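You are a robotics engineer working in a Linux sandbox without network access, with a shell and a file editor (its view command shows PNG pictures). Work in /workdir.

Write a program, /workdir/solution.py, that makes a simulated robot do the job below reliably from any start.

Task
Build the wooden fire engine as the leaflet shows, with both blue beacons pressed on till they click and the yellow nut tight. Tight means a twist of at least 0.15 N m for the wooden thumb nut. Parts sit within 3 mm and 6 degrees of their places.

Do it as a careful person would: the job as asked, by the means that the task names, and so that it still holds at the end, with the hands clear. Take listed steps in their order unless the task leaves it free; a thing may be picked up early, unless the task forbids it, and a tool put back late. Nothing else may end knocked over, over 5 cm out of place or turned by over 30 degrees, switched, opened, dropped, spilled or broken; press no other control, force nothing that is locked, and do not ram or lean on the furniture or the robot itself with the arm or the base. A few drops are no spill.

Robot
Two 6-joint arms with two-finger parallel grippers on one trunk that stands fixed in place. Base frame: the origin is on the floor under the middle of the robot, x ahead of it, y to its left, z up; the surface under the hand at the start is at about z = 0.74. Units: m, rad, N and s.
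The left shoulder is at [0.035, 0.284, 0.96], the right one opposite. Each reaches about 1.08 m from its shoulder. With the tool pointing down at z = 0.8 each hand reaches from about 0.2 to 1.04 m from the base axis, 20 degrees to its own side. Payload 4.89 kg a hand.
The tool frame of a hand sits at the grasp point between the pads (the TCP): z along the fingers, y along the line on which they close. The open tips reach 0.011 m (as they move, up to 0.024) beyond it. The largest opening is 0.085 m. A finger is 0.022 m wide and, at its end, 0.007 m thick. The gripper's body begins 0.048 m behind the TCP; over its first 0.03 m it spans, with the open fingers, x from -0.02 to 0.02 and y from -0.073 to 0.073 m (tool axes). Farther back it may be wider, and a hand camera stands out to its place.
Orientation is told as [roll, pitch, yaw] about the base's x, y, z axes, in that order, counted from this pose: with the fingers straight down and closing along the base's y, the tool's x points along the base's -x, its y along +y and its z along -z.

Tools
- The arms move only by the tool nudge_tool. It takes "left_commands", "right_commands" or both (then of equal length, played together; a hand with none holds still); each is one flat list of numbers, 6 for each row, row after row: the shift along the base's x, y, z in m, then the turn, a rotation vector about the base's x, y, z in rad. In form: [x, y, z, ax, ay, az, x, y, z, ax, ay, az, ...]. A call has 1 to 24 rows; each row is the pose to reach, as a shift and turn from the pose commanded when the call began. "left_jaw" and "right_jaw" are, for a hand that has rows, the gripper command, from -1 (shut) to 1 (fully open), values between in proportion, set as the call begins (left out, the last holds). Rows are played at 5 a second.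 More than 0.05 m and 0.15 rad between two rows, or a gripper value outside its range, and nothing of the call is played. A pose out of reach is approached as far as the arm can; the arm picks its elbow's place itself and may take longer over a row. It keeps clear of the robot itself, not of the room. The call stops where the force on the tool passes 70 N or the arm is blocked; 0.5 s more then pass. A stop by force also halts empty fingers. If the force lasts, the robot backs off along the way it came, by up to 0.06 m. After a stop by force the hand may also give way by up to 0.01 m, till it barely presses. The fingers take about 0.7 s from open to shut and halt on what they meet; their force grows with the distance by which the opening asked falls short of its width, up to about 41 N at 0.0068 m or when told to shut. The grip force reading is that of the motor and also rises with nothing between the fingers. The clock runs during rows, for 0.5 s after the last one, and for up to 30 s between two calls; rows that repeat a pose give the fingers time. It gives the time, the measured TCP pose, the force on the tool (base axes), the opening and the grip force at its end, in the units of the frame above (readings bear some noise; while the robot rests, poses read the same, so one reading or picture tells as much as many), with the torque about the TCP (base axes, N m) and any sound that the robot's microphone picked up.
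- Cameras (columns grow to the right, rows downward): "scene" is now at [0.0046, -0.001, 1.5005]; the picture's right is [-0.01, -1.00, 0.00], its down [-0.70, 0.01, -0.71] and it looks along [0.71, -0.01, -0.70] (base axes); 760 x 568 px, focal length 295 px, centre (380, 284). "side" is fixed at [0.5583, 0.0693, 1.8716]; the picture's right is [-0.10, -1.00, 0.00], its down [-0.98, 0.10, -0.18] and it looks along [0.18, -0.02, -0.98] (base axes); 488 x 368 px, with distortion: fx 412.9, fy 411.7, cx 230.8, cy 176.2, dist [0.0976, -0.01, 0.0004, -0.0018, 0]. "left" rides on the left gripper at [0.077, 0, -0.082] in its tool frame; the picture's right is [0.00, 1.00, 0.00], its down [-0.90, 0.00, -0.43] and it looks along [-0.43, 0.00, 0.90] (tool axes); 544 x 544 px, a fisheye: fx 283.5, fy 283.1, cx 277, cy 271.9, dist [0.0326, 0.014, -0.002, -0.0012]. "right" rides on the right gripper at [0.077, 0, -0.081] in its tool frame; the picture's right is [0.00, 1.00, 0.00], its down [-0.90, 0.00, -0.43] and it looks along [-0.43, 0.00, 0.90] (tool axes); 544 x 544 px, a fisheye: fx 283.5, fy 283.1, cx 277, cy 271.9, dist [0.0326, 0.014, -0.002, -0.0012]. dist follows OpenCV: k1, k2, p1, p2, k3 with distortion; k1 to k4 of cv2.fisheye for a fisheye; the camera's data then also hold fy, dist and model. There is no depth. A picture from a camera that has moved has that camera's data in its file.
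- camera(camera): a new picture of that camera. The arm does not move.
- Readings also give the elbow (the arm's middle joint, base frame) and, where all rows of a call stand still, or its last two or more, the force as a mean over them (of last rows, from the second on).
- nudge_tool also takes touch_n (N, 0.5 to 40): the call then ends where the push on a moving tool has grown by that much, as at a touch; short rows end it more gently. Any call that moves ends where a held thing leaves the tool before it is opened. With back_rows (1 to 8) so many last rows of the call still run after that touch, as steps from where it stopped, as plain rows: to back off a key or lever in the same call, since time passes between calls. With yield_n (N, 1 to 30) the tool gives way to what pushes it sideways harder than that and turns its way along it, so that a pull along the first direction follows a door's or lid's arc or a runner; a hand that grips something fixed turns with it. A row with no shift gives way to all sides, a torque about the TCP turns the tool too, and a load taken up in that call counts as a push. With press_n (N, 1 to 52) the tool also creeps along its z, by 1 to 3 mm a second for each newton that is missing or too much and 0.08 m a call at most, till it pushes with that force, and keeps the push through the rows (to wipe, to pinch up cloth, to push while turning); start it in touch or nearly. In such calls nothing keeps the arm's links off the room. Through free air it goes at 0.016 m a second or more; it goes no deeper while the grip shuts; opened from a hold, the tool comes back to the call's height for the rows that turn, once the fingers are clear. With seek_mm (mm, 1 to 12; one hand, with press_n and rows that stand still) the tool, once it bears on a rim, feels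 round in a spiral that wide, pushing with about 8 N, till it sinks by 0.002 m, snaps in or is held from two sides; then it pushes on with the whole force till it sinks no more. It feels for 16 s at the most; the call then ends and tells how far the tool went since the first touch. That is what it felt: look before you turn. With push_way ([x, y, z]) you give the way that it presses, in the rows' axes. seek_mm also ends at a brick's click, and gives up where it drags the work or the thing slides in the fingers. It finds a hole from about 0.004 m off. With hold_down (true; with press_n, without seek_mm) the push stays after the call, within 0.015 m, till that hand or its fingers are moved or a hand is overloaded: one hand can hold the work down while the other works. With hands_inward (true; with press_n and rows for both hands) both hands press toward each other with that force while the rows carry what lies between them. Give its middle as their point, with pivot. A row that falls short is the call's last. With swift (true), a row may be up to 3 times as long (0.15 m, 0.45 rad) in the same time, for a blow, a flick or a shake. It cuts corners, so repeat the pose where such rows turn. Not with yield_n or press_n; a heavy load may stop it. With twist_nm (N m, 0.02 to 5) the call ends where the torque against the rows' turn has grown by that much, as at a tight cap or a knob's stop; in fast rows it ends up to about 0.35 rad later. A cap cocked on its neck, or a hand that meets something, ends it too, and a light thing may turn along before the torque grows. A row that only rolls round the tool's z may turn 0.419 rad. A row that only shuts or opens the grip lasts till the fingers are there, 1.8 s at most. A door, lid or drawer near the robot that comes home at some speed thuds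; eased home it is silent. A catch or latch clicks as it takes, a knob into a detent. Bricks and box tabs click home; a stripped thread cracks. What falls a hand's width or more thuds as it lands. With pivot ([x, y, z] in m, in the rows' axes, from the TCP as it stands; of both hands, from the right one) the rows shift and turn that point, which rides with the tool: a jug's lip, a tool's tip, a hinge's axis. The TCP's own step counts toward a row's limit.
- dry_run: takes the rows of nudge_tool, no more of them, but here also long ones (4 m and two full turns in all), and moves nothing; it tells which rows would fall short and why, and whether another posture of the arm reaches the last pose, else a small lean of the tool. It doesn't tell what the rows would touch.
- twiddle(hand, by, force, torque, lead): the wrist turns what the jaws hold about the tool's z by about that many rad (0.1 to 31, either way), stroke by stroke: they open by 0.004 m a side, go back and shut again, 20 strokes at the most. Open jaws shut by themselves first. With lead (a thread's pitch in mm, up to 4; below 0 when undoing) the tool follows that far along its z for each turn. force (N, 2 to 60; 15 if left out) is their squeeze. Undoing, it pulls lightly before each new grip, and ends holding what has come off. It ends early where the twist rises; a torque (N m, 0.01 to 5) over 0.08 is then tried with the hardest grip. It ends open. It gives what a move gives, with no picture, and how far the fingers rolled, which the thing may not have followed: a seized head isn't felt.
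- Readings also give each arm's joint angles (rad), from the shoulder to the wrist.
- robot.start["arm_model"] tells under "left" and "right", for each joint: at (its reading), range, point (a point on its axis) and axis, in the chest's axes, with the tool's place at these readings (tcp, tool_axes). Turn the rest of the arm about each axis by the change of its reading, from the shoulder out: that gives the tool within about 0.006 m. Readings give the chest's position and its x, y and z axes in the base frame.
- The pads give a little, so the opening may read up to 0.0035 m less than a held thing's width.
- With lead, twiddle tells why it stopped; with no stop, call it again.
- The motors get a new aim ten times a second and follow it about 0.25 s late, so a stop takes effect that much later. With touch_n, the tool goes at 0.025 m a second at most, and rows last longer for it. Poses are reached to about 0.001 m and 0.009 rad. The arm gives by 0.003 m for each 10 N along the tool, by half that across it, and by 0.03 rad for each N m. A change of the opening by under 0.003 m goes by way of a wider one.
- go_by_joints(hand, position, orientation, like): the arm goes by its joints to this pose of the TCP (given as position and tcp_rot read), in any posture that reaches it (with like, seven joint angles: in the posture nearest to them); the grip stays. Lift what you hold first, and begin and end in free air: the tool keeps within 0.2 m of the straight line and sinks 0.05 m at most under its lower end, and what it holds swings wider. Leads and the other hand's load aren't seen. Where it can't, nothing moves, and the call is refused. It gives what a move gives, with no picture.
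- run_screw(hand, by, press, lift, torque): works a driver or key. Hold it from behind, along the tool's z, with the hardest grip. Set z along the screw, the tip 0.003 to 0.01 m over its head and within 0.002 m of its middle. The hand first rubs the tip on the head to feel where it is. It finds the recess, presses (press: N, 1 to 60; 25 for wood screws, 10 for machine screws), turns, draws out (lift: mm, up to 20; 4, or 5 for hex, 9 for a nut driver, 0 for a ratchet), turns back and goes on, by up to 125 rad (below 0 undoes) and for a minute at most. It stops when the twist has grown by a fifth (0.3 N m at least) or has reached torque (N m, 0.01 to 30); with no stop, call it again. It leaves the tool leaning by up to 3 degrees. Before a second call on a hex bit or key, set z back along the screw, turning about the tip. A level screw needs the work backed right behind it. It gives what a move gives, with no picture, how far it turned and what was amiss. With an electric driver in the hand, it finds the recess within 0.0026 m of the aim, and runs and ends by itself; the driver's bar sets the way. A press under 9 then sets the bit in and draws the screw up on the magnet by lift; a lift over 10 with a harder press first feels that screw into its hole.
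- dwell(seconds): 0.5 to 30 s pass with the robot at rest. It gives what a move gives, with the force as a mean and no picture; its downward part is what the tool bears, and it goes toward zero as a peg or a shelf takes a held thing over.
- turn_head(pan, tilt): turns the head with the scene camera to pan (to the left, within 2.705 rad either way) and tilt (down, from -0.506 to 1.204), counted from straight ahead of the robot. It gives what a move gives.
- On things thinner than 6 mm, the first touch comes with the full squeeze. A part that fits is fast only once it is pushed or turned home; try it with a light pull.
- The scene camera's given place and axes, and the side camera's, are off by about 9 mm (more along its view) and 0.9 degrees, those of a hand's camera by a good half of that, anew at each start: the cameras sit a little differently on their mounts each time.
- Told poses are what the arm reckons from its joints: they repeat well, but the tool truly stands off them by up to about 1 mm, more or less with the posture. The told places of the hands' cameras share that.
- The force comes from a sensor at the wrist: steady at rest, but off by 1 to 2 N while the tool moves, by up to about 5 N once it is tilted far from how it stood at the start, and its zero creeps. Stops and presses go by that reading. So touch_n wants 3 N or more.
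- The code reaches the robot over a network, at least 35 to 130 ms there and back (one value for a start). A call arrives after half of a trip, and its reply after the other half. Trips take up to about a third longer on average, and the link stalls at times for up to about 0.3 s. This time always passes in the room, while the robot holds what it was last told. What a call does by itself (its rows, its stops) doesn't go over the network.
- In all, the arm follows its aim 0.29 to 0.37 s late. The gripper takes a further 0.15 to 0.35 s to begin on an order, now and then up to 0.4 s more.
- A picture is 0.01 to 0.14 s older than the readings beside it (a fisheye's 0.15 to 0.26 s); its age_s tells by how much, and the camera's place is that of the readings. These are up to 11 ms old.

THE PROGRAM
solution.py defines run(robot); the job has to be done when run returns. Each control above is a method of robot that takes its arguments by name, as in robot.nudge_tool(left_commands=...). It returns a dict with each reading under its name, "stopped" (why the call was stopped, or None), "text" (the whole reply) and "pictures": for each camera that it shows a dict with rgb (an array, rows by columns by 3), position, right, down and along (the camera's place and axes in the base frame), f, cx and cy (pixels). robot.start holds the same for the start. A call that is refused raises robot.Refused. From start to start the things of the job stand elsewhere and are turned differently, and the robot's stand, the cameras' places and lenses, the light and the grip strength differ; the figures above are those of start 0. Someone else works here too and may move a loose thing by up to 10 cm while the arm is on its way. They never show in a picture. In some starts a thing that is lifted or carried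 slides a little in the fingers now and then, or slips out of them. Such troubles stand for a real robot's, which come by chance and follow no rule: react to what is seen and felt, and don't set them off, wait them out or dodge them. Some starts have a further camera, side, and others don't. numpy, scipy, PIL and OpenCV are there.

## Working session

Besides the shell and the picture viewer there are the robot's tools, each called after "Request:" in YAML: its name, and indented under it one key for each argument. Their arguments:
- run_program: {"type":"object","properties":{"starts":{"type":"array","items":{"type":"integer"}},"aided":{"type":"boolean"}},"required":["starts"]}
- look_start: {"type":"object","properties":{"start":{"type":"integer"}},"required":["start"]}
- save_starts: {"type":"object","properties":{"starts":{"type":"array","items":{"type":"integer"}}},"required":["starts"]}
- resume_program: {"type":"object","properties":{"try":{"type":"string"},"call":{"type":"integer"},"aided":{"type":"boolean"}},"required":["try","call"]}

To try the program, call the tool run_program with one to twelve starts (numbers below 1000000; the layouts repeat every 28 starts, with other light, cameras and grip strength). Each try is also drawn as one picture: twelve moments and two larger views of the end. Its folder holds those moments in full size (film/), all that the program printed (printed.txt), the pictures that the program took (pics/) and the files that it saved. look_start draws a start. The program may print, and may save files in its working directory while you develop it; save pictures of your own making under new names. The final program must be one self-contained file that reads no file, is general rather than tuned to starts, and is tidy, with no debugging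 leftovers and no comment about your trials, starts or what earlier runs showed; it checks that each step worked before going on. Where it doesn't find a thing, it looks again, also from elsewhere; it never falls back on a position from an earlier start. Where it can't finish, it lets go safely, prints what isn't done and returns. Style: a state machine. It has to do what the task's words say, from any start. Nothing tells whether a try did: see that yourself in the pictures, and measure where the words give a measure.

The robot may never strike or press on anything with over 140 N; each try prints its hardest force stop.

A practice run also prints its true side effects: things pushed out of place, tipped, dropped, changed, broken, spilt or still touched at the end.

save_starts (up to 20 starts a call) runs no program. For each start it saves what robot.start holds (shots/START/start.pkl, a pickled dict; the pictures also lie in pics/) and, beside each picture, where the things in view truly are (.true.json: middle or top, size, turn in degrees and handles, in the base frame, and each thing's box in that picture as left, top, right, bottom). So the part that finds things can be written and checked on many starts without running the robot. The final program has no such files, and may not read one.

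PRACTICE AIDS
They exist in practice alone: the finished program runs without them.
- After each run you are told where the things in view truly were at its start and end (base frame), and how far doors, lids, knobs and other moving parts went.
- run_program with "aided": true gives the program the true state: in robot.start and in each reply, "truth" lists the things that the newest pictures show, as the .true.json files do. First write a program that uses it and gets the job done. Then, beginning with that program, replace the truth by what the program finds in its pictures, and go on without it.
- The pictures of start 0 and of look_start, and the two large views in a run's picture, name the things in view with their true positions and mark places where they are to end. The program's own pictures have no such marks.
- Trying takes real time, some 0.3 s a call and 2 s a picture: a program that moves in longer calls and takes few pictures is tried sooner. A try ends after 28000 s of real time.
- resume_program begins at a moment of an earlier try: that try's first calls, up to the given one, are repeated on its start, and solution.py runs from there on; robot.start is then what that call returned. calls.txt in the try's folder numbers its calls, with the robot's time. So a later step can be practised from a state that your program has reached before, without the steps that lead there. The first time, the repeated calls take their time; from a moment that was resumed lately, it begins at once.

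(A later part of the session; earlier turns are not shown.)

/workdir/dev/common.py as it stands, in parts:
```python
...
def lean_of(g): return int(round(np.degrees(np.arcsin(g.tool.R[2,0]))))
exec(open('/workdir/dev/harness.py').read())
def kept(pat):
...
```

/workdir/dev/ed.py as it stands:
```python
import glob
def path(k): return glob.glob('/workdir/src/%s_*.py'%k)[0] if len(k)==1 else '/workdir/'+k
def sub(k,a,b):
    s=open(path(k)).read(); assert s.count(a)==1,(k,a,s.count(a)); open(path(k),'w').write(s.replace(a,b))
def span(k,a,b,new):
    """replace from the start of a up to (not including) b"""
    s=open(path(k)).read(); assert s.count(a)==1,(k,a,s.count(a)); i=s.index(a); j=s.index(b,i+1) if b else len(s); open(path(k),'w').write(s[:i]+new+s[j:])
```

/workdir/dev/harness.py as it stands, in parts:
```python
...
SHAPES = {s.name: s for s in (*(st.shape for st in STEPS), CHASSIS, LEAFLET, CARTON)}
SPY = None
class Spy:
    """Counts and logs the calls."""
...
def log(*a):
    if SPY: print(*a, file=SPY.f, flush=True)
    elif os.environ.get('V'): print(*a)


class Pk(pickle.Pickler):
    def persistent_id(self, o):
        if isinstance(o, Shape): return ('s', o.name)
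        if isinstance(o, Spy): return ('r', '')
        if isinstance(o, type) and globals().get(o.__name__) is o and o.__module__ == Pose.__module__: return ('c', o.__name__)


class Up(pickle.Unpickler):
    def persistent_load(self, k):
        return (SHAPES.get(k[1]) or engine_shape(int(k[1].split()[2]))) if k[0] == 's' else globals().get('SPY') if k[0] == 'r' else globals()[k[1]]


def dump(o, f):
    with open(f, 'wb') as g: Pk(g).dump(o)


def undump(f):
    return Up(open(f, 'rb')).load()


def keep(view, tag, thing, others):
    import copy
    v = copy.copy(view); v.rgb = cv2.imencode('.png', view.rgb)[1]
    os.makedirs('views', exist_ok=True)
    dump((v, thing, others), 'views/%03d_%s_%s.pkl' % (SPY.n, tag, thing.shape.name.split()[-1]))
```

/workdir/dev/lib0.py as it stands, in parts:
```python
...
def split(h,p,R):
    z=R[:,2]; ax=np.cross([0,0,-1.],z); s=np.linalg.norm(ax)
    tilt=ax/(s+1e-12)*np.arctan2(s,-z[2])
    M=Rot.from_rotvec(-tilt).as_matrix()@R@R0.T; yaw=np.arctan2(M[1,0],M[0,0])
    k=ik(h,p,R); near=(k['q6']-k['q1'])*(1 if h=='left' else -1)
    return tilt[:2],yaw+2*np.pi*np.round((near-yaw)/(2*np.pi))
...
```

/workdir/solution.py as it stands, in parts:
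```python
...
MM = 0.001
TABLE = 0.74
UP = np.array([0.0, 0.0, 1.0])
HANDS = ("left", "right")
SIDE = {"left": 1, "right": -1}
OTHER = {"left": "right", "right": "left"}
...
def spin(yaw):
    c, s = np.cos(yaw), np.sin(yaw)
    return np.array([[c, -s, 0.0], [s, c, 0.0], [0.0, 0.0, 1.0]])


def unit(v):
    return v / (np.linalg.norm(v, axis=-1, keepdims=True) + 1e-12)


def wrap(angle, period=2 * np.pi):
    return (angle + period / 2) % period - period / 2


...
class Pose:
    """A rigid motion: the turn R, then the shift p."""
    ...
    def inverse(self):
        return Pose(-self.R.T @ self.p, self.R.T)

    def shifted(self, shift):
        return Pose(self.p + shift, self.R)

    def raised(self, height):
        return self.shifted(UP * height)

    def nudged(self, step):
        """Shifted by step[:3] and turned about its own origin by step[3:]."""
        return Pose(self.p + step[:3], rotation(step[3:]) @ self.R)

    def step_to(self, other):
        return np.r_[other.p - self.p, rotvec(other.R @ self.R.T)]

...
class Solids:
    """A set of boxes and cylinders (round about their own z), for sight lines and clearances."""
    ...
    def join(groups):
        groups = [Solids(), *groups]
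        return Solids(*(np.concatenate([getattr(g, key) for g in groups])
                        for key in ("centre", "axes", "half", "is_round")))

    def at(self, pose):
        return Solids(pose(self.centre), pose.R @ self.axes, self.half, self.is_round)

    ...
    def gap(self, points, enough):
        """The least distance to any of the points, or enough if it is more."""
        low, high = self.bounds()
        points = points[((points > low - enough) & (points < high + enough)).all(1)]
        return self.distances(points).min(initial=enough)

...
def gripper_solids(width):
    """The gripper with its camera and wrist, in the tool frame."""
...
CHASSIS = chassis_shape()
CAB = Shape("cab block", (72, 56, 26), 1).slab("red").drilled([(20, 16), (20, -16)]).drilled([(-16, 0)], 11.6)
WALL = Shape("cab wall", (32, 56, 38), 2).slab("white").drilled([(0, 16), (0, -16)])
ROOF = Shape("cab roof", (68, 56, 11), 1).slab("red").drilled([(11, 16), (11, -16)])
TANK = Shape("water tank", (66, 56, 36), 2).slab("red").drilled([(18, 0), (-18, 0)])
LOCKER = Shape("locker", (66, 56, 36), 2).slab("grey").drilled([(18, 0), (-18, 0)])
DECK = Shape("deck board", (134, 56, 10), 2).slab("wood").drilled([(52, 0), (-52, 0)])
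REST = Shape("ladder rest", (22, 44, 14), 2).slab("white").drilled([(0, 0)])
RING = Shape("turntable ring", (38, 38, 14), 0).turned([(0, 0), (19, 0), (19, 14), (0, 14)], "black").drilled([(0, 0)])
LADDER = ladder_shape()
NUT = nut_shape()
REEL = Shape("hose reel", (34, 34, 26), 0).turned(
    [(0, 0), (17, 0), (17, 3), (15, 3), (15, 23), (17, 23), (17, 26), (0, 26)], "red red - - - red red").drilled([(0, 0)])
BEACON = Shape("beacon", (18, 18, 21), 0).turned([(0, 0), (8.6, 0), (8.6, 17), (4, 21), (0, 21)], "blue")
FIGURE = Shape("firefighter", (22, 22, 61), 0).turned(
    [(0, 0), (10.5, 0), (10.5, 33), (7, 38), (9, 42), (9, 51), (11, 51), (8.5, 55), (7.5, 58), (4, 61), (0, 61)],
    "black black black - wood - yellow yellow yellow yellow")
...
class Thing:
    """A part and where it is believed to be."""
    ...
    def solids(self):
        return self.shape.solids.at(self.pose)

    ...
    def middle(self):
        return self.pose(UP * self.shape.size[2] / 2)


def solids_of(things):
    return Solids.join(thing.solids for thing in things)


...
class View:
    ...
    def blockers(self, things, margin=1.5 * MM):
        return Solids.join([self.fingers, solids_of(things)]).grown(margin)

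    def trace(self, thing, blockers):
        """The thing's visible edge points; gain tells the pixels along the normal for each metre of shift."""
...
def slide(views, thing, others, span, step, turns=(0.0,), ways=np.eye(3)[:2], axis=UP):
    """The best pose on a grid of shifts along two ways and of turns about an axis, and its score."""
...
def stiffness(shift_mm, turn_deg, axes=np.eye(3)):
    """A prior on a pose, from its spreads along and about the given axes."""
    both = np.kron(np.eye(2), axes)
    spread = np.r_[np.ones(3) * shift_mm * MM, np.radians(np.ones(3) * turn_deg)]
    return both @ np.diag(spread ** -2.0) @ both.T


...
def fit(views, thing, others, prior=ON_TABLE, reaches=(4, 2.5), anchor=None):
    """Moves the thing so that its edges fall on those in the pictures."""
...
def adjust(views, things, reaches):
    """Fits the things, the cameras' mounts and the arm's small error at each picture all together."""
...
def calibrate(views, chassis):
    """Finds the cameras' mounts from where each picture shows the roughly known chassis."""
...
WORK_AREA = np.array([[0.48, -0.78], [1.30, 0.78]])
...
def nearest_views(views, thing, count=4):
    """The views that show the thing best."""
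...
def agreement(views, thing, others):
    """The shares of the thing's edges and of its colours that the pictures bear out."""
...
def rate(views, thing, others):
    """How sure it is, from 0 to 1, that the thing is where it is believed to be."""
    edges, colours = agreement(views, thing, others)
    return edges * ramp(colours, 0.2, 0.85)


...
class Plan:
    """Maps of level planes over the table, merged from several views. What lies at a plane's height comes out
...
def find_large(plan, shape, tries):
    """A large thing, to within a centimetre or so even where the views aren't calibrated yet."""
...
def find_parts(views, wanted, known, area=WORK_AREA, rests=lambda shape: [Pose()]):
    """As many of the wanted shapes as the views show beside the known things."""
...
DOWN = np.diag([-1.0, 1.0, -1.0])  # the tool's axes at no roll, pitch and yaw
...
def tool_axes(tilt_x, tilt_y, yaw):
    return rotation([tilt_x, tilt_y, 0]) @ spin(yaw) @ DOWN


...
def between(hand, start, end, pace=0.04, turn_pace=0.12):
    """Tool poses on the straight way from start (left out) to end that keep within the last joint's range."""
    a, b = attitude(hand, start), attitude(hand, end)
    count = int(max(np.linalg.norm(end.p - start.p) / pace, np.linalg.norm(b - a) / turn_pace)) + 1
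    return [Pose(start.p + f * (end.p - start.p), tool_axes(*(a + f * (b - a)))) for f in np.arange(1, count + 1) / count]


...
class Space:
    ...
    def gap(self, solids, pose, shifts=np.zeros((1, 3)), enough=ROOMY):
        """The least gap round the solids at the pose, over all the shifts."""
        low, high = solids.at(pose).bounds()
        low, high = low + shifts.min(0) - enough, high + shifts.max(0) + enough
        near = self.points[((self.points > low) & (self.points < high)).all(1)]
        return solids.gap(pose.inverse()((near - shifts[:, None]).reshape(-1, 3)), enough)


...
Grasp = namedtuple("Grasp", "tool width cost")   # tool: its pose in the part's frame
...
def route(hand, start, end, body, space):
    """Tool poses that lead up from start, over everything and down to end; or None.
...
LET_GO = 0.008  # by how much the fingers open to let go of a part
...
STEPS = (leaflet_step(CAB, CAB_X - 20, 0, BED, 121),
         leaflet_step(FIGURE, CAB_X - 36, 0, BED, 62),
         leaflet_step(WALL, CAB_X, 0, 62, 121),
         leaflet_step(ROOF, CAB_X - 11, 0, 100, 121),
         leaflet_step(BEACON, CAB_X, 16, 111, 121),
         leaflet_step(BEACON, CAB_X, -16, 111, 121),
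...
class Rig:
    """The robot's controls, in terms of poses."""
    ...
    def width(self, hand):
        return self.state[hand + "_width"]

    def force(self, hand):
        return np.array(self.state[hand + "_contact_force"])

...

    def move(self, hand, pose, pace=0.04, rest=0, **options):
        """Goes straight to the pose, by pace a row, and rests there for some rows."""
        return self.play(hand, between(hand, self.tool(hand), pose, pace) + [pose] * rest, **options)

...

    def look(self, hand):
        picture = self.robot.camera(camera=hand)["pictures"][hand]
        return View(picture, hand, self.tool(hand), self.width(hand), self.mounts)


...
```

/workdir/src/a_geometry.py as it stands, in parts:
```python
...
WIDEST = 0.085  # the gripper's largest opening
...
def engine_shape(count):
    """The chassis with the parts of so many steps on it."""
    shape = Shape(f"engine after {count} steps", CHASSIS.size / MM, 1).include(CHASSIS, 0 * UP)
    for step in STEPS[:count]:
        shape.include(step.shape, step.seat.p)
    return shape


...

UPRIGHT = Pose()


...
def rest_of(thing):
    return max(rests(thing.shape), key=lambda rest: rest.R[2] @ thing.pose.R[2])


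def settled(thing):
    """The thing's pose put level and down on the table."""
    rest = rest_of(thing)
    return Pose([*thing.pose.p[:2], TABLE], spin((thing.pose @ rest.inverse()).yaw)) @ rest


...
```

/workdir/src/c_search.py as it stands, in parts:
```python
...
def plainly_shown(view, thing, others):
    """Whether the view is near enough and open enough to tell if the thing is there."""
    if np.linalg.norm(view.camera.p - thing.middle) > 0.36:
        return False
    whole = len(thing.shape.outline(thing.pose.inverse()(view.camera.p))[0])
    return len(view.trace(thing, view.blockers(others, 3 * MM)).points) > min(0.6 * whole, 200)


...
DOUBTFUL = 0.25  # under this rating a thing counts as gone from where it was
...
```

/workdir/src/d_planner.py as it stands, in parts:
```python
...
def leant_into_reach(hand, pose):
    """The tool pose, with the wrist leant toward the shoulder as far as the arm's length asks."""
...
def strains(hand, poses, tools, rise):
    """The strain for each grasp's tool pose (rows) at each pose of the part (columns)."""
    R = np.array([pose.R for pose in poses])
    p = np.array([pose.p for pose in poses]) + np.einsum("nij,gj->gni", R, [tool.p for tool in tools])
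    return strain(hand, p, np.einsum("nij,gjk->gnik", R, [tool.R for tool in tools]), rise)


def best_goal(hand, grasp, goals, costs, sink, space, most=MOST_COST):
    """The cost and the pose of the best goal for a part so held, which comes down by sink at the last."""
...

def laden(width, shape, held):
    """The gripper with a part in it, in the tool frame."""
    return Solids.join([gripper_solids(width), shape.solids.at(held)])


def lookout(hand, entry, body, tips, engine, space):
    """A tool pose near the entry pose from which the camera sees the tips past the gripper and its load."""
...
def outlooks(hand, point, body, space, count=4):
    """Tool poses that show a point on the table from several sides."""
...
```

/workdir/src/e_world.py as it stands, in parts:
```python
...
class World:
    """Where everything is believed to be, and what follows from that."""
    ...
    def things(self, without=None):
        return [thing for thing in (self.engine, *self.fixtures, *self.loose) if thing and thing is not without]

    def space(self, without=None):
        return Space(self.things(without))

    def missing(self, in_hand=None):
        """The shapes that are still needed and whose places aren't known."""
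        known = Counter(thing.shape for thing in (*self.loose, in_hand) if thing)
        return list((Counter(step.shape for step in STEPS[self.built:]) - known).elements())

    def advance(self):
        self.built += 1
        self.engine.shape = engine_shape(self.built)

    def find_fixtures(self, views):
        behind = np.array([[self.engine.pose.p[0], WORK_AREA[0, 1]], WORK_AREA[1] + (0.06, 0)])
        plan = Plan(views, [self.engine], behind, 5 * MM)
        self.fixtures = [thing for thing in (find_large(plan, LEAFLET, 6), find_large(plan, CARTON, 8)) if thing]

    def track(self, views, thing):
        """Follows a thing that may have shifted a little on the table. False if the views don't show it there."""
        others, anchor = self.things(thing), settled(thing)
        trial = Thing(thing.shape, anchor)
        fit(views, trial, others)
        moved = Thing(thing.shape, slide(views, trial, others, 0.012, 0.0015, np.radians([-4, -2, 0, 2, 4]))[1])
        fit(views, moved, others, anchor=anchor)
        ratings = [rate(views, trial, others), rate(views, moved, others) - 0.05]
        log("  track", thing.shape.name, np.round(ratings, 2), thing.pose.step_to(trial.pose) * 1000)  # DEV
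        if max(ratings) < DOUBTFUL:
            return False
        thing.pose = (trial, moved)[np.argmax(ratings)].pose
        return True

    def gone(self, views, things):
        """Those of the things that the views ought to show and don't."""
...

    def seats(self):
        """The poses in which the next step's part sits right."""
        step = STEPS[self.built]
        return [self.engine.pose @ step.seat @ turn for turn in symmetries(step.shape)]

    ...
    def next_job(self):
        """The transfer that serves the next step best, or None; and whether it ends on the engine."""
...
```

```bash
cd /workdir && cat > src/g_builder.py <<'E'


# ----------------------------------------------------------------------------------------- the state machine

State = enum.Enum("State", "SURVEY SEARCH CHOOSE APPROACH GRASP CARRY ALIGN LOWER TIGHTEN RELEASE CHECK "
                           "SET_DOWN RECOVER INSPECT FINISH")

# For the left hand: the TCP's place, its lean away from the robot and its yaw. The right hand mirrors them.
SWEEP = (((0.76, 0.52, 1.0), 0, 0), ((0.78, 0.30, 0.99), 0, 1.1), ((0.80, 0.10, 1.0), 0, -0.2),
         ((0.86, 0.24, 0.99), 0, -1.57), ((0.88, 0.08, 1.0), 0.3, -2.9), ((0.96, 0.32, 1.0), 0.35, -2.8),
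         ((0.97, 0.56, 1.0), 0.35, -2.6))
CLOSE_UPS = (((-0.01, 0.12, 0.18), 0.3, -3.0), ((0, 0.1, 0.18), 0.3, -1.57), ((-0.02, 0.1, 0.18), 0.2, 0))
PARKED = (0.5, 0.5, 1.08)

PUSH, SIDE_PUSH, CLICK_PUSH = 1.3, 0.8, 10.0  # N: a part rests on something; it is off centre; a beacon's limit
FEELERS = [0 * UP] * 2 + [spin(k * 2 * np.pi / 5)[:, 1] * 2.2 * MM for k in range(5)]  # offsets to try in turn
MOST_SETBACKS = 8  # for one step


class PartLost(Exception):
    """The part has left the fingers."""


class Builder:
    """Each state has a method of its name that does its work, checks the outcome and returns the next state."""

    def __init__(self, robot):
        self.rig, self.world = Rig(robot), World()
        self.hand = HANDS[1]     # the hand at work; the other one is parked
        self.job = None          # the transfer under way
        self.seating = False     # whether it ends on the engine
        self.held = None         # the part's pose in the tool frame while it is held
        self.seat = None         # the pose on the engine that it is bound for
        self.misses = 0          # how often it has missed its dowel since it was picked up
        self.doubts = []         # places where something isn't as believed
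        self.searched = False    # whether the surroundings have just been looked over
        self.setbacks = Counter()

    def run(self):
        state = State.SURVEY
        state = getattr(self, "resume", state)  # DEV
        while state:
            trace_state(self, state)  # DEV
            try:
                state = getattr(self, state.name.lower())()
            except PartLost:
                state = State.RECOVER

    @property
    def step(self):
        return STEPS[self.world.built]

    @property
    def tool(self):
        return self.rig.tool(self.hand)

    @property
    def load(self):
        return self.job.thing if self.held else None

    @property
    def body(self):
        """All that rides with the tool."""
        return laden(self.job.grasp.width, self.load.shape, self.held) if self.held else gripper_solids(WIDEST)

    def setback(self, what, state):
        """Notes that something went wrong; goes on to the state unless that has happened too often."""
        print(f"step {self.world.built + 1}: {what}")
        log("SETBACK", what)  # DEV
        self.setbacks[self.world.built] += 1
        return state if self.setbacks[self.world.built] <= MOST_SETBACKS else State.FINISH

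    # Moving

    def play(self, poses, **options):
        stopped = self.rig.play(self.hand, poses, **options)
        if self.held and self.rig.width(self.hand) < self.job.grasp.width - 4 * MM:
            raise PartLost
        return stopped

    def move(self, pose, pace=0.04, rest=2, **options):
        """Goes straight to the pose, by pace a row, and rests there for some rows."""
        return self.play(between(self.hand, self.tool, pose, pace) + [pose] * rest, **options)

    def travel(self, pose, **options):
        """Goes over everything to the pose, and tells whether it got there."""
        way = route(self.hand, self.tool, pose, self.body, self.world.space(self.load))
        return bool(way) and not self.play(way + way[-1:] * 2, **options)

    def park(self):
        pose = Pose(np.multiply(PARKED, (1, SIDE[self.hand], 1)), DOWN)
        if not self.travel(pose):
            self.move(leant_into_reach(self.hand, self.tool.raised(pose.p[2] - self.tool.p[2])), touch_n=15)
            self.move(pose)

    def use(self, hand):
        if hand != self.hand:
            self.park()
            self.hand = hand

    def feel(self, shift):
        """Shifts the tool a little and tells the force on it at rest."""
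        self.play([self.tool.shifted(shift)] * 5)
        return self.rig.force(self.hand)

    # Looking

    def look(self):
        view = self.rig.look(self.hand)
        if self.held:
            self.held = sight_load(view, self.load.shape, self.held)
            view.fingers = Solids.join([view.fingers, self.load.shape.solids.at(view.tool @ self.held)])
        return view

    def tour(self, stops, origin=0):
        """Views from the stops, with both hands unless one holds a part."""
        views = []
        for hand in [self.hand] if self.held else [self.hand, OTHER[self.hand]]:
            self.use(hand)
            side, cant = SIDE[hand], 0.4 * (stops is CLOSE_UPS)
            for place, lean, yaw in stops:
                if self.travel(Pose(origin + np.multiply(place, (1, side, 1)), tool_axes(-cant * lean * side, -lean, yaw * side))):
                    views.append(self.look())
        return views

    def look_round(self, point):
        """Views of a place on the table from several sides."""
        if not self.held and SIDE[self.hand] * point[1] < 0:
            self.use(OTHER[self.hand])
        poses = outlooks(self.hand, np.r_[point[:2], TABLE], self.body, self.world.space(self.load))
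        return [self.look() for pose in poses if self.travel(pose)]

    # States

    def survey(self):
        """Finds the chassis, calibrates the hand cameras on it and finds all else."""
        self.use(OTHER[self.hand])
        self.rig.mounts.update(self.rig.told_mounts)
        world, views = self.world, self.tour(SWEEP)
        chassis = find_large(Plan(views, [], cell=5 * MM), engine_shape(0), 3)
        if chassis is None:
            return self.setback("the chassis isn't to be seen", State.SURVEY)
        views += self.tour(CLOSE_UPS, chassis.pose.p)
        calibrate(views, chassis)
        ratings = [rate([view], chassis, []) for view in views if plainly_shown(view, chassis, [])]
        log("chassis", np.round(ratings, 2))  # DEV
        if len(ratings) < 4 or np.percentile(ratings, 15) < DOUBTFUL:
            return self.setback("the pictures of the chassis don't agree", State.SURVEY)
        world.engine = chassis
        world.find_fixtures(views)
        world.loose = find_parts(views, world.missing(), world.things())
        adjust(views, [chassis, *world.loose], (4, 2.5, 2))
        world.mark_table()
        report_survey(self)  # DEV
        return State.SEARCH if world.missing() else State.CHOOSE

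    def search(self):
        """Brings the beliefs up to date: round a doubtful place, else all over the table."""
        world = self.world
        place = self.doubts.pop() if self.doubts else None
        views = self.tour(SWEEP) if place is None else self.look_round(place)
        area = WORK_AREA if place is None else place[:2] + [[-0.22], [0.22]]
        engine_found = world.update(views, area, self.load)
        self.searched = True
        report_survey(self)  # DEV
        if self.doubts or (place is not None and (world.missing(self.load) or not engine_found)):
            return State.SEARCH
        if not engine_found:
            return self.setback("the engine isn't to be seen", State.SEARCH)
        return State.CARRY if self.held else State.CHOOSE

    def choose(self):
        """Plans the next transfer."""
        if self.world.built == len(STEPS):
            return State.INSPECT
        if all(thing.shape is not self.step.shape for thing in self.world.loose):
            return self.setback(f"the {self.step.shape.name} isn't to be seen", State.SEARCH)
        self.job, self.seating = self.world.next_job()
        if self.job is None:
            self.doubts += [thing.middle for thing in self.world.loose if thing.shape is self.step.shape]
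            return self.setback(f"no hand gets at the {self.step.shape.name}", State.SEARCH)
        report_job(self)  # DEV
        return State.APPROACH

    def approach(self):
        """Goes over the part and makes sure that it and its neighbours still lie as believed."""
        world, job, part = self.world, self.job, self.job.thing
        self.use(job.hand)
        part.pose = job.source
        if not self.travel((part.pose @ job.grasp.tool).raised(part.height + 0.025), width=job.opening):
            return self.setback(f"no way to the {part.shape.name}", State.SEARCH)
        views = [self.look()]
        keep(views[0], "hover", part, world.things(part))  # DEV
        near = [thing for thing in (world.engine, *world.loose)
                if thing is not part and thing.solids.gap(part.middle[None], 0.15) < 0.15]
        moved = [] if self.searched else world.gone(views, near)
        if not world.track(views, part) and not self.searched:
            moved = [part]
        self.searched = False
        if moved:
            self.doubts.append(moved[0].middle)
            return self.setback(f"the {moved[0].shape.name} isn't where it was", State.SEARCH)
        shift = job.source.step_to(part.pose)
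        if np.linalg.norm(shift[:3]) > 4 * MM or abs(shift[5]) > 0.1:
            return self.setback(f"the {part.shape.name} has shifted", State.CHOOSE)
        return State.GRASP

    def grasp(self):
        """Comes down round the part, shuts the fingers and lifts it."""
        job, part = self.job, self.job.thing
        pick = settled(part) @ job.grasp.tool
        over = leant_into_reach(self.hand, pick.raised(part.height + 0.015))
        self.move(over)
        self.move(pick, 0.003, touch_n=4)
        if np.linalg.norm(self.tool.p - pick.p) < 3 * MM:
            self.play([self.tool] * 5, width=0)
            if abs(self.rig.width(self.hand) - job.grasp.width) < 3 * MM:
                self.held, self.misses = squared(self.tool.inverse() @ settled(part), job.grasp.tool.inverse()), 0
                self.world.loose.remove(part)
                if job.slide.any():
                    self.move(pick.shifted(job.slide), 0.005, 0)
                self.move(pick.shifted(job.slide).raised(0.025), 0.01, 0)
                return State.CARRY if self.seating else State.SET_DOWN
            self.play([self.tool] * 5, width=max(job.opening, self.rig.width(self.hand) + 4 * MM))
        self.move(over, 0.01)
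        self.doubts.append(part.middle)
        return self.setback(f"no proper hold on the {part.shape.name}", State.SEARCH)

    def carry(self):
        """Takes the part to a place from which its dowels can be seen."""
        world, sink = self.world, self.step.entries.max()
        goal = world.goal_for(self.hand, self.job, self.held, world.seats(), sink)
        if goal:
            self.seat = world.engine.pose.inverse() @ goal
            entry = goal.raised(sink + 5 * MM) @ self.held.inverse()
            if self.travel(lookout(self.hand, entry, self.body, world.engine.pose(self.step.tips), world.engine, world.space())):
                return State.ALIGN
        return self.setback(f"the {self.load.shape.name} can't get to its seat as it is held", State.SET_DOWN)

    def align(self):
        """Sets the part just over its dowels, by sight."""
        world, rise = self.world, self.step.entries.max() + 5 * MM
        views = [self.look()]
        keep(views[-1], "lookout", Thing(self.load.shape, self.tool @ self.held), world.things())  # DEV
        if not world.track(views, world.engine):
            self.doubts.append(world.engine.middle)
            return self.setback("the engine isn't where it was", State.SEARCH)
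        if not self.travel((world.guided(views) @ self.seat).raised(rise) @ self.held.inverse()):
            return self.setback("no way to the seat", State.SET_DOWN)
        views.append(self.look())
        keep(views[-1], "entry", Thing(self.load.shape, self.tool @ self.held), world.things())  # DEV
        entry = (world.guided(views) @ self.seat.shifted(FEELERS[self.misses])).raised(rise - 2 * MM) @ self.held.inverse()
        for _ in range(3):
            self.move(entry)
            log("  entry error", self.tool.step_to(entry) * 1000)  # DEV
            if np.linalg.norm((self.tool.p - entry.p)[:2]) < 0.6 * MM:
                break
        return State.LOWER

    def height(self):
        """How high the held part is over its seat."""
        return (self.tool @ self.held).p[2] - TABLE - self.seat.p[2]

    def lower(self):
        """Feels the part down to its seat: by single millimetres where it meets a dowel, and giving way sideways."""
        clicks = self.step.shape is BEACON
        levels = np.r_[self.step.entries, 0, -0.01]
        tare, self.rig.sounds = (self.feel(0 * UP) + self.feel(0 * UP)) / 2, ""
        for _ in range(50):
            clear = self.height() - levels[levels < self.height() + 2.5 * MM].max()
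            if clear > 4 * MM:
                self.move(self.tool.raised(2 * MM - clear), 0.002, 0, touch_n=4)
            push = self.feel(-MM * UP if clear <= 4 * MM or self.rig.state["stopped"] else 0 * UP) - tare
            log("  h %.1f" % (self.height() * 1000), push)  # DEV
            for _ in range(2):
                if np.linalg.norm(push[:2]) > SIDE_PUSH:
                    push = self.feel(unit(push * (1, 1, 0)) * MM) - tare
                    log("    gave way", push)  # DEV
            limit = CLICK_PUSH if clicks and self.height() < self.step.entries[0] - 3 * MM else PUSH
            if push[2] > limit or "snap" in self.rig.sounds or self.height() < -6 * MM:
                break
        report_lower(self)  # DEV
        if self.step.shape is NUT:
            return State.TIGHTEN
        if "snap" in self.rig.sounds if clicks else abs(self.height()) < 3 * MM:
            return State.RELEASE
        self.move(self.tool.raised(self.step.entries.max() + 6 * MM - self.height()), 0.004)
        self.misses += 1
        if self.misses < len(FEELERS):
            return State.CARRY
        return self.setback(f"the {self.load.shape.name} won't go on", State.SET_DOWN)

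    def tighten(self):
        return None

    def release(self):
        """Lets go of the seated part and withdraws."""
        self.held = None
        self.play([self.tool] * 4, width=self.job.grasp.width + LET_GO)
        self.move(self.tool.raised(self.step.entries.max() + 0.012), 0.012, 0)
        self.move(leant_into_reach(self.hand, self.tool.raised(0.04)), 0.015)
        return State.CHECK

    def check(self):
        """Makes sure by sight that the part is on its seat."""
        world, views = self.world, [self.look()]
        report_check(self, views)  # DEV
        world.advance()
        if not world.track(views, world.engine):
            self.doubts.append(world.engine.middle)
            return State.SEARCH
        return State.CHOOSE

    def set_down(self):
        """Puts the held part upright on a free stretch of the table."""
        world, part = self.world, self.load
        spots, costs = world.spots(part)
        goal = (not self.seating and world.goal_for(self.hand, self.job, self.held, [self.job.goal])
                or world.goal_for(self.hand, self.job, self.held, spots, surcharge=costs)
                or self.job.source.shifted(self.job.slide))
        tool = goal @ self.held.inverse()
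        self.travel(tool.raised(0.012))
        self.move(self.tool.raised(tool.p[2] - self.tool.p[2] - 3 * MM), 0.0015, 0, touch_n=3)
        part.pose = self.tool @ self.held
        part.pose, self.held = settled(part), None
        world.loose.append(part)
        self.play([self.tool] * 4, width=self.job.grasp.width + LET_GO)
        self.move(self.tool.raised(0.035), 0.012, 0)
        return State.CHOOSE

    def recover(self):
        """After a part has slipped out of the fingers."""
        self.doubts.append(self.tool.p)
        self.held = None
        self.move(leant_into_reach(self.hand, self.tool.raised(0.03)), 0.01, width=self.job.opening)
        return self.setback(f"the {self.job.thing.shape.name} slipped out of the fingers", State.SEARCH)

    def inspect(self):
        return State.FINISH

    def finish(self):
        """Lets go safely, clears the hands and tells what is left undone."""
        if self.held:
            self.set_down()
        self.park()
        undone = [step.shape.name for step in STEPS[self.world.built:]]
        print("Not done: " + ", ".join(undone) if undone else "The fire engine is built.")


def run(robot):
    Builder(robot).run()
E
cd dev && python - <<'E'
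from ed import *
sub('a','''UPRIGHT = Pose()
''','''UPRIGHT = Pose()
''')
sub('a','''        return self.pose(UP * self.shape.size[2] / 2)
''','''        return self.pose(UP * self.shape.size[2] / 2)

    @property
    def height(self):
        return np.abs(self.pose.R[2]) @ self.shape.size
''')
span('f','    def move(self','    def look(','')
sub('d','''def laden(''','''def squared(held, planned):
    """A part's pose in the tool frame once the pads have centred it and turned it parallel to them."""
    return planned.nudged(planned.step_to(held) * (1, 0, 1, 0, 1, 0))


def laden(''')
open(path('c'),'a').write('''

def sight_load(view, shape, held):
    """The pose of a held part in the tool frame. It may have slid or swivelled between the pads since held."""
    kept, slid = Thing(shape, view.tool @ held), Thing(shape, view.tool @ held)
    closing = view.tool.R[:, 1]
    level = unit(np.cross(closing, UP))
    axes = np.c_[level, closing, np.cross(level, closing)]
    fit([view], kept, [], stiffness((0.3, 0.3, 0.05), (0.03, 0.08, 0.03), axes))
    slid.pose = slide([view], slid, [], 0.012, 0.001, np.radians(np.arange(-24, 25, 3)), axes.T[::2], closing)[1]
    fit([view], slid, [], stiffness((3, 0.3, 3), (0.1, 3, 0.1), axes), (4, 2.5, 2))
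    scores = [agreement([view], thing, [])[0] for thing in (kept, slid)]
    log("  in hand", np.round(scores, 2), *[held.step_to(view.tool.inverse() @ t.pose) * 1000 for t in (kept, slid)])  # DEV
    return view.tool.inverse() @ (slid if scores[1] > scores[0] + 0.1 else kept).pose
''')
sub('e','''    def track(self''','''    def mark_table(self):
        points = np.vstack([thing.pose(thing.shape.cloud) for thing in (self.engine, *self.loose)])
        self.table = cv2.convexHull((points[:, :2] / MM).astype(np.float32))

    def track(self''')
sub('e','''    def seats(self''','''    def update(self, views, area, in_hand):
        """Finds in the area what has moved or is missing, and tells whether the engine's place is known."""
        for thing in self.gone(views, self.loose):
            self.loose.remove(thing)
        if self.gone(views, [self.engine]):
            found = find_large(Plan(views, self.things(self.engine), area, 5 * MM), self.engine.shape, 3)
            if found is None:
                return False
            before, self.engine = self.engine, found
            if not self.track(nearest_views(views, found), found):
                self.engine = before
                return False
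        if views and self.missing(in_hand):
            self.loose += find_parts(views, self.missing(in_hand), self.things(), area, fallen=True)
        return True

    def guided(self, views):
        """The engine's pose, trimmed so that the next step's dowels are just where the views show them."""
        guides = Thing(STEPS[self.built].guides, self.engine.pose)
        stack = [Thing(step.shape, self.engine.pose @ step.seat.raised(-2 * MM)) for step in STEPS[:self.built]]
        fit(views, guides, stack, stiffness((0.3, 0.3, 0.1), (0.01, 0.01, 0.1)), (3, 2))
        log("  guides", (guides.pose(STEPS[self.built].tips) - self.engine.pose(STEPS[self.built].tips)).ravel() * 1000, "z %.1f" % ((self.engine.pose.p[2] - TABLE) * 1000), [len(v.trace(guides, v.blockers(stack)).points) for v in views], "%.2f" % agreement(views, guides, stack)[0])  # DEV
        centre, R = STEPS[self.built].tips.mean(0), spin(guides.pose.yaw)
        return Pose(guides.pose(centre) - R @ centre, R)

    def goal_for(self, hand, job, held, goals, sink=0.03, surcharge=0.0):
        """The best of the goals for the job's part as it is now held, or None."""
        if not goals:
            return None
        grasp = Grasp(held.inverse(), job.grasp.width, 0)
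        costs = strains(hand, goals, [grasp.tool], sink)[0] + surcharge
        costs += [0.5 * abs(wrap(goal.yaw - job.goal.yaw)) for goal in goals]
        return best_goal(hand, grasp, goals, costs, sink, self.space())[1]

    def seats(self''')
sub('e','''        if max(ratings) < DOUBTFUL:
            return False
        thing.pose = (trial, moved)[np.argmax(ratings)].pose
''','''        if max(ratings) < DOUBTFUL:
            return False
        pose = (trial, moved)[np.argmax(ratings)].pose
        thing.pose = pose if thing.shape.turns or rest_of(thing) is not UPRIGHT else Pose(pose.p, anchor.R)
''')
open('/workdir/dev/harness.py','a').write('''


TRUE = {'fire engine chassis':CHASSIS,'cab block':CAB,'cab wall':WALL,'cab roof':ROOF,'firefighter figure':FIGURE,'water tank block':TANK,'locker block':LOCKER,'deck board':DECK,'ladder rest':REST,'turntable ring':RING,'toy ladder':LADDER,'hose reel':REEL,'blue beacon':BEACON,'wooden thumb nut':NUT}
BRIEF = []


def trace_state(b, state):
    log('==', state.name, 'step', b.world.built + 1, 'cpu %.0f' % time.process_time())
    os.makedirs('at', exist_ok=True)
    b.resume, st = state, b.rig.state
    b.rig.state = {k: v for k, v in st.items() if k != 'pictures'}
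    dump(b, 'at/%d.pkl' % SPY.n); b.rig.state = st


def report_survey(b):
    log('missing', [s.name for s in b.world.missing(b.load)], [(t.shape.name, t.pose.p * 1000, round(np.degrees(t.pose.yaw))) for t in b.world.things()])
    if len(b.world.fixtures) < 2: BRIEF.append('fixtures%s' % [t.shape.name for t in b.world.fixtures])
    if b.world.missing(b.load): BRIEF.append('missing%s' % [s.name for s in b.world.missing(b.load)])


def report_job(b):
    j = b.job
    log('JOB', j.thing.shape.name, j.hand, 'seat' if b.seating else 'spot', 'cost %.1f' % j.cost, 'lean/cant', np.degrees(np.arcsin((j.source @ j.grasp.tool).R[2, :2])), 'tool', j.grasp.tool.p * 1000, 'open', j.opening, 'slide', j.slide * 1000, 'goal', j.goal.p)
    if not b.seating: BRIEF.append('>' + j.thing.shape.name.split()[-1])


def report_lower(b):
    BRIEF.append('%d:%.0f' % (b.world.built + 1, b.height() * 1000))


def report_check(b, views):
    w = b.world; t = Thing(b.step.shape, w.engine.pose @ b.seat); p = t.pose
    e = Thing(engine_shape(w.built), w.engine.pose.raised(-0.002))
    fit(views, t, [e], stiffness((3, 3, 1), (.5, .5, 3)))
    log('  seen', p.step_to(t.pose) * 1000, np.round(agreement(views, t, [e]), 2))
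    keep(views[0], 'built', t, w.things())
    if SPY.truth: log([(x['name'], x['centre'], x['yaw'], x['tilt'], x['foot_top_z']) for x in SPY.truth if np.linalg.norm(x['centre'] - t.middle) < .012 or 'chassis' in x['name']])


def resumed(robot, run, n):
    Spy(robot, n); b = undump('/workdir/runs/%s/at/%d.pkl' % (run, n)); b.rig.state = robot.start
    return b


def run(robot):
    b = resumed(robot, *RESUME) if RESUME else Builder(Spy(robot))
    try: b.run()
    finally: print(' '.join(BRIEF), 'cpu %.0f' % time.process_time())


RESUME = None
''')
sub('dev/harness.py',"        if isinstance(o, Spy): return ('r', '')","        if isinstance(o, Spy): return ('r', '')\n        if isinstance(o, State): return ('e', o.name)")
sub('dev/harness.py',"        return (SHAPES.get","        if k[0] == 'e': return State[k[1]]\n        return (SHAPES.get")
E
cat > /workdir/mk <<'E'
#!/bin/bash
# mk            : dev build;  mk RUN N [extra.py] : dev build resuming;  mk final : clean build
cd /workdir
if [ "$1" = final ]; then cat src/[a-g]_*.py | grep -v '# DEV' > solution.py
else cat src/[a-g]_*.py dev/harness.py > solution.py
  [ -n "$1" ] && echo "RESUME = ('$1', $2)" >> solution.py
  [ -n "$3" ] && cat $3 >> solution.py
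fi
OMP_NUM_THREADS=1 python -c "exec(open('solution.py').read())"
E
chmod +x /workdir/mk; cd /workdir; ./mk
```

```text
(no output)
```

Request:
run_program:
  starts: [26,3]
  aided: true

```text
start 26: the program ran to its end; ended at 1164 s after 604 calls; force stops 0; side effects: fe nut is still touched; picture: runs/014_start26/film.png
truly, at the start (base frame, m): fire engine chassis middle [0.865, 0.03, 0.808], turned -90.0 degrees; cab block middle [0.672, 0.134, 0.753], turned -165.0 degrees; cab wall middle [0.928, 0.456, 0.759], turned -74.0 degrees; cab roof middle [0.98, 0.341, 0.745], turned -17.0 degrees; firefighter figure middle [0.759, 0.447, 0.77], turned -151.0 degrees; firefighter figure middle [0.952, 0.043, 0.77], turned 158.0 degrees; water tank block middle [0.996, -0.268, 0.758], turned -123.0 degrees; locker block middle [0.768, -0.417, 0.758], turned 30.0 degrees; deck board middle [0.726, -0.076, 0.745], turned -13.0 degrees; ladder rest middle [0.707, 0.355, 0.747], turned 61.0 degrees; turntable ring middle [0.706, -0.22, 0.747], turned 167.0 degrees; toy ladder middle [0.778, 0.198, 0.746], turned 90.0 degrees; hose reel middle [0.729, 0.029, 0.753], turned -171.0 degrees; blue beacon middle [0.915, 0.263, 0.75], turned -26.0 degrees; blue beacon middle [0.699, 0.234, 0.75], turned 153.0 degrees; wooden thumb nut middle [0.936, 0.184, 0.748], turned -54.0 degrees
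truly, at the end (base frame, m): fire engine chassis middle [0.864, 0.039, 0.808], turned -90.0 degrees; cab block middle [0.864, 0.146, 0.789], turned -90.0 degrees; cab wall middle [0.864, 0.127, 0.821], turned -90.0 degrees; cab roof middle [0.864, 0.137, 0.845], turned -90.0 degrees; firefighter figure middle [0.864, 0.161, 0.806], turned -169.0 degrees; firefighter figure middle [0.952, 0.043, 0.77], turned 158.0 degrees; water tank block middle [0.864, 0.063, 0.794], turned -90.0 degrees; locker block middle [0.865, -0.005, 0.794], turned 90.0 degrees; deck board middle [0.864, 0.029, 0.817], turned 90.0 degrees; ladder rest middle [0.864, 0.081, 0.829], turned 90.0 degrees; turntable ring middle [0.865, -0.023, 0.829], turned 173.0 degrees; toy ladder middle [0.864, 0.029, 0.842], turned 90.0 degrees; hose reel middle [0.729, 0.029, 0.753], turned -171.0 degrees; blue beacon middle [0.848, 0.126, 0.862], turned -27.0 degrees; blue beacon middle [0.88, 0.126, 0.862], turned 154.0 degrees; wooden thumb nut middle [0.864, -0.023, 0.863], turned 30.0 degrees
step 2: the firefighter won't go on
1:-0 2:27 2:16 2:6 2:5 2:6 2:16 2:16 2:0 3:0 4:0 5:0 6:-0 7:0 8:83 8:81 8:2 9:-0 10:-0 11:0 12:-0 13:7 cpu 73

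start 3: the program ran to its end; ended at 1233 s after 625 calls; force stops 0; side effects: fe nut is still touched; picture: runs/014_start3/film.png
truly, at the start (base frame, m): fire engine chassis middle [0.865, -0.119, 0.808], turned -90.0 degrees; cab block middle [0.723, -0.004, 0.753], turned -75.0 degrees; cab wall middle [0.743, 0.217, 0.759], turned -165.0 degrees; cab roof middle [0.936, 0.096, 0.745], turned -121.0 degrees; firefighter figure middle [0.797, 0.005, 0.77], turned -120.0 degrees; firefighter figure middle [0.981, -0.428, 0.77], turned -130.0 degrees; water tank block middle [0.732, -0.46, 0.758], turned 140.0 degrees; locker block middle [0.815, -0.595, 0.758], turned -32.0 degrees; deck board middle [0.896, -0.317, 0.745], turned 178.0 degrees; ladder rest middle [0.779, 0.337, 0.747], turned -115.0 degrees; turntable ring middle [0.881, -0.416, 0.747], turned -151.0 degrees; toy ladder middle [0.774, -0.149, 0.746], turned 161.0 degrees; hose reel middle [0.644, -0.333, 0.753], turned 159.0 degrees; blue beacon middle [0.793, 0.261, 0.75], turned 76.0 degrees; blue beacon middle [0.69, 0.215, 0.75], turned -91.0 degrees; wooden thumb nut middle [0.63, 0.061, 0.748], turned -166.0 degrees
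truly, at the end (base frame, m): fire engine chassis middle [0.866, -0.122, 0.808], turned -89.0 degrees; cab block middle [0.864, -0.014, 0.789], turned -89.0 degrees; cab wall middle [0.864, -0.035, 0.821], turned -90.0 degrees; cab roof middle [0.864, -0.023, 0.845], turned -89.0 degrees; firefighter figure middle [0.864, 0.001, 0.806], turned 151.0 degrees; firefighter figure middle [0.981, -0.428, 0.77], turned -130.0 degrees; water tank block middle [0.865, -0.098, 0.794], turned 91.0 degrees; locker block middle [0.866, -0.166, 0.794], turned -90.0 degrees; deck board middle [0.866, -0.131, 0.817], turned 91.0 degrees; ladder rest middle [0.865, -0.079, 0.829], turned -90.0 degrees; turntable ring middle [0.867, -0.184, 0.829], turned -156.0 degrees; toy ladder middle [0.866, -0.132, 0.842], turned 91.0 degrees; hose reel middle [0.644, -0.333, 0.753], turned 159.0 degrees; blue beacon middle [0.848, -0.035, 0.862], turned 62.0 degrees; blue beacon middle [0.88, -0.034, 0.862], turned -91.0 degrees; wooden thumb nut middle [0.866, -0.184, 0.863], turned -149.0 degrees
step 1: the cab block slipped out of the fingers
step 2: the firefighter can't get to its seat as it is held
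step 2: the firefighter can't get to its seat as it is held
step 2: the firefighter can't get to its seat as it is held
1:0 2:29 2:3 2:29 2:0 3:1 4:1 5:8 5:0 6:-0 7:20 7:0 8:1 9:0 10:-0 11:-0 12:1 13:7 cpu 76
```

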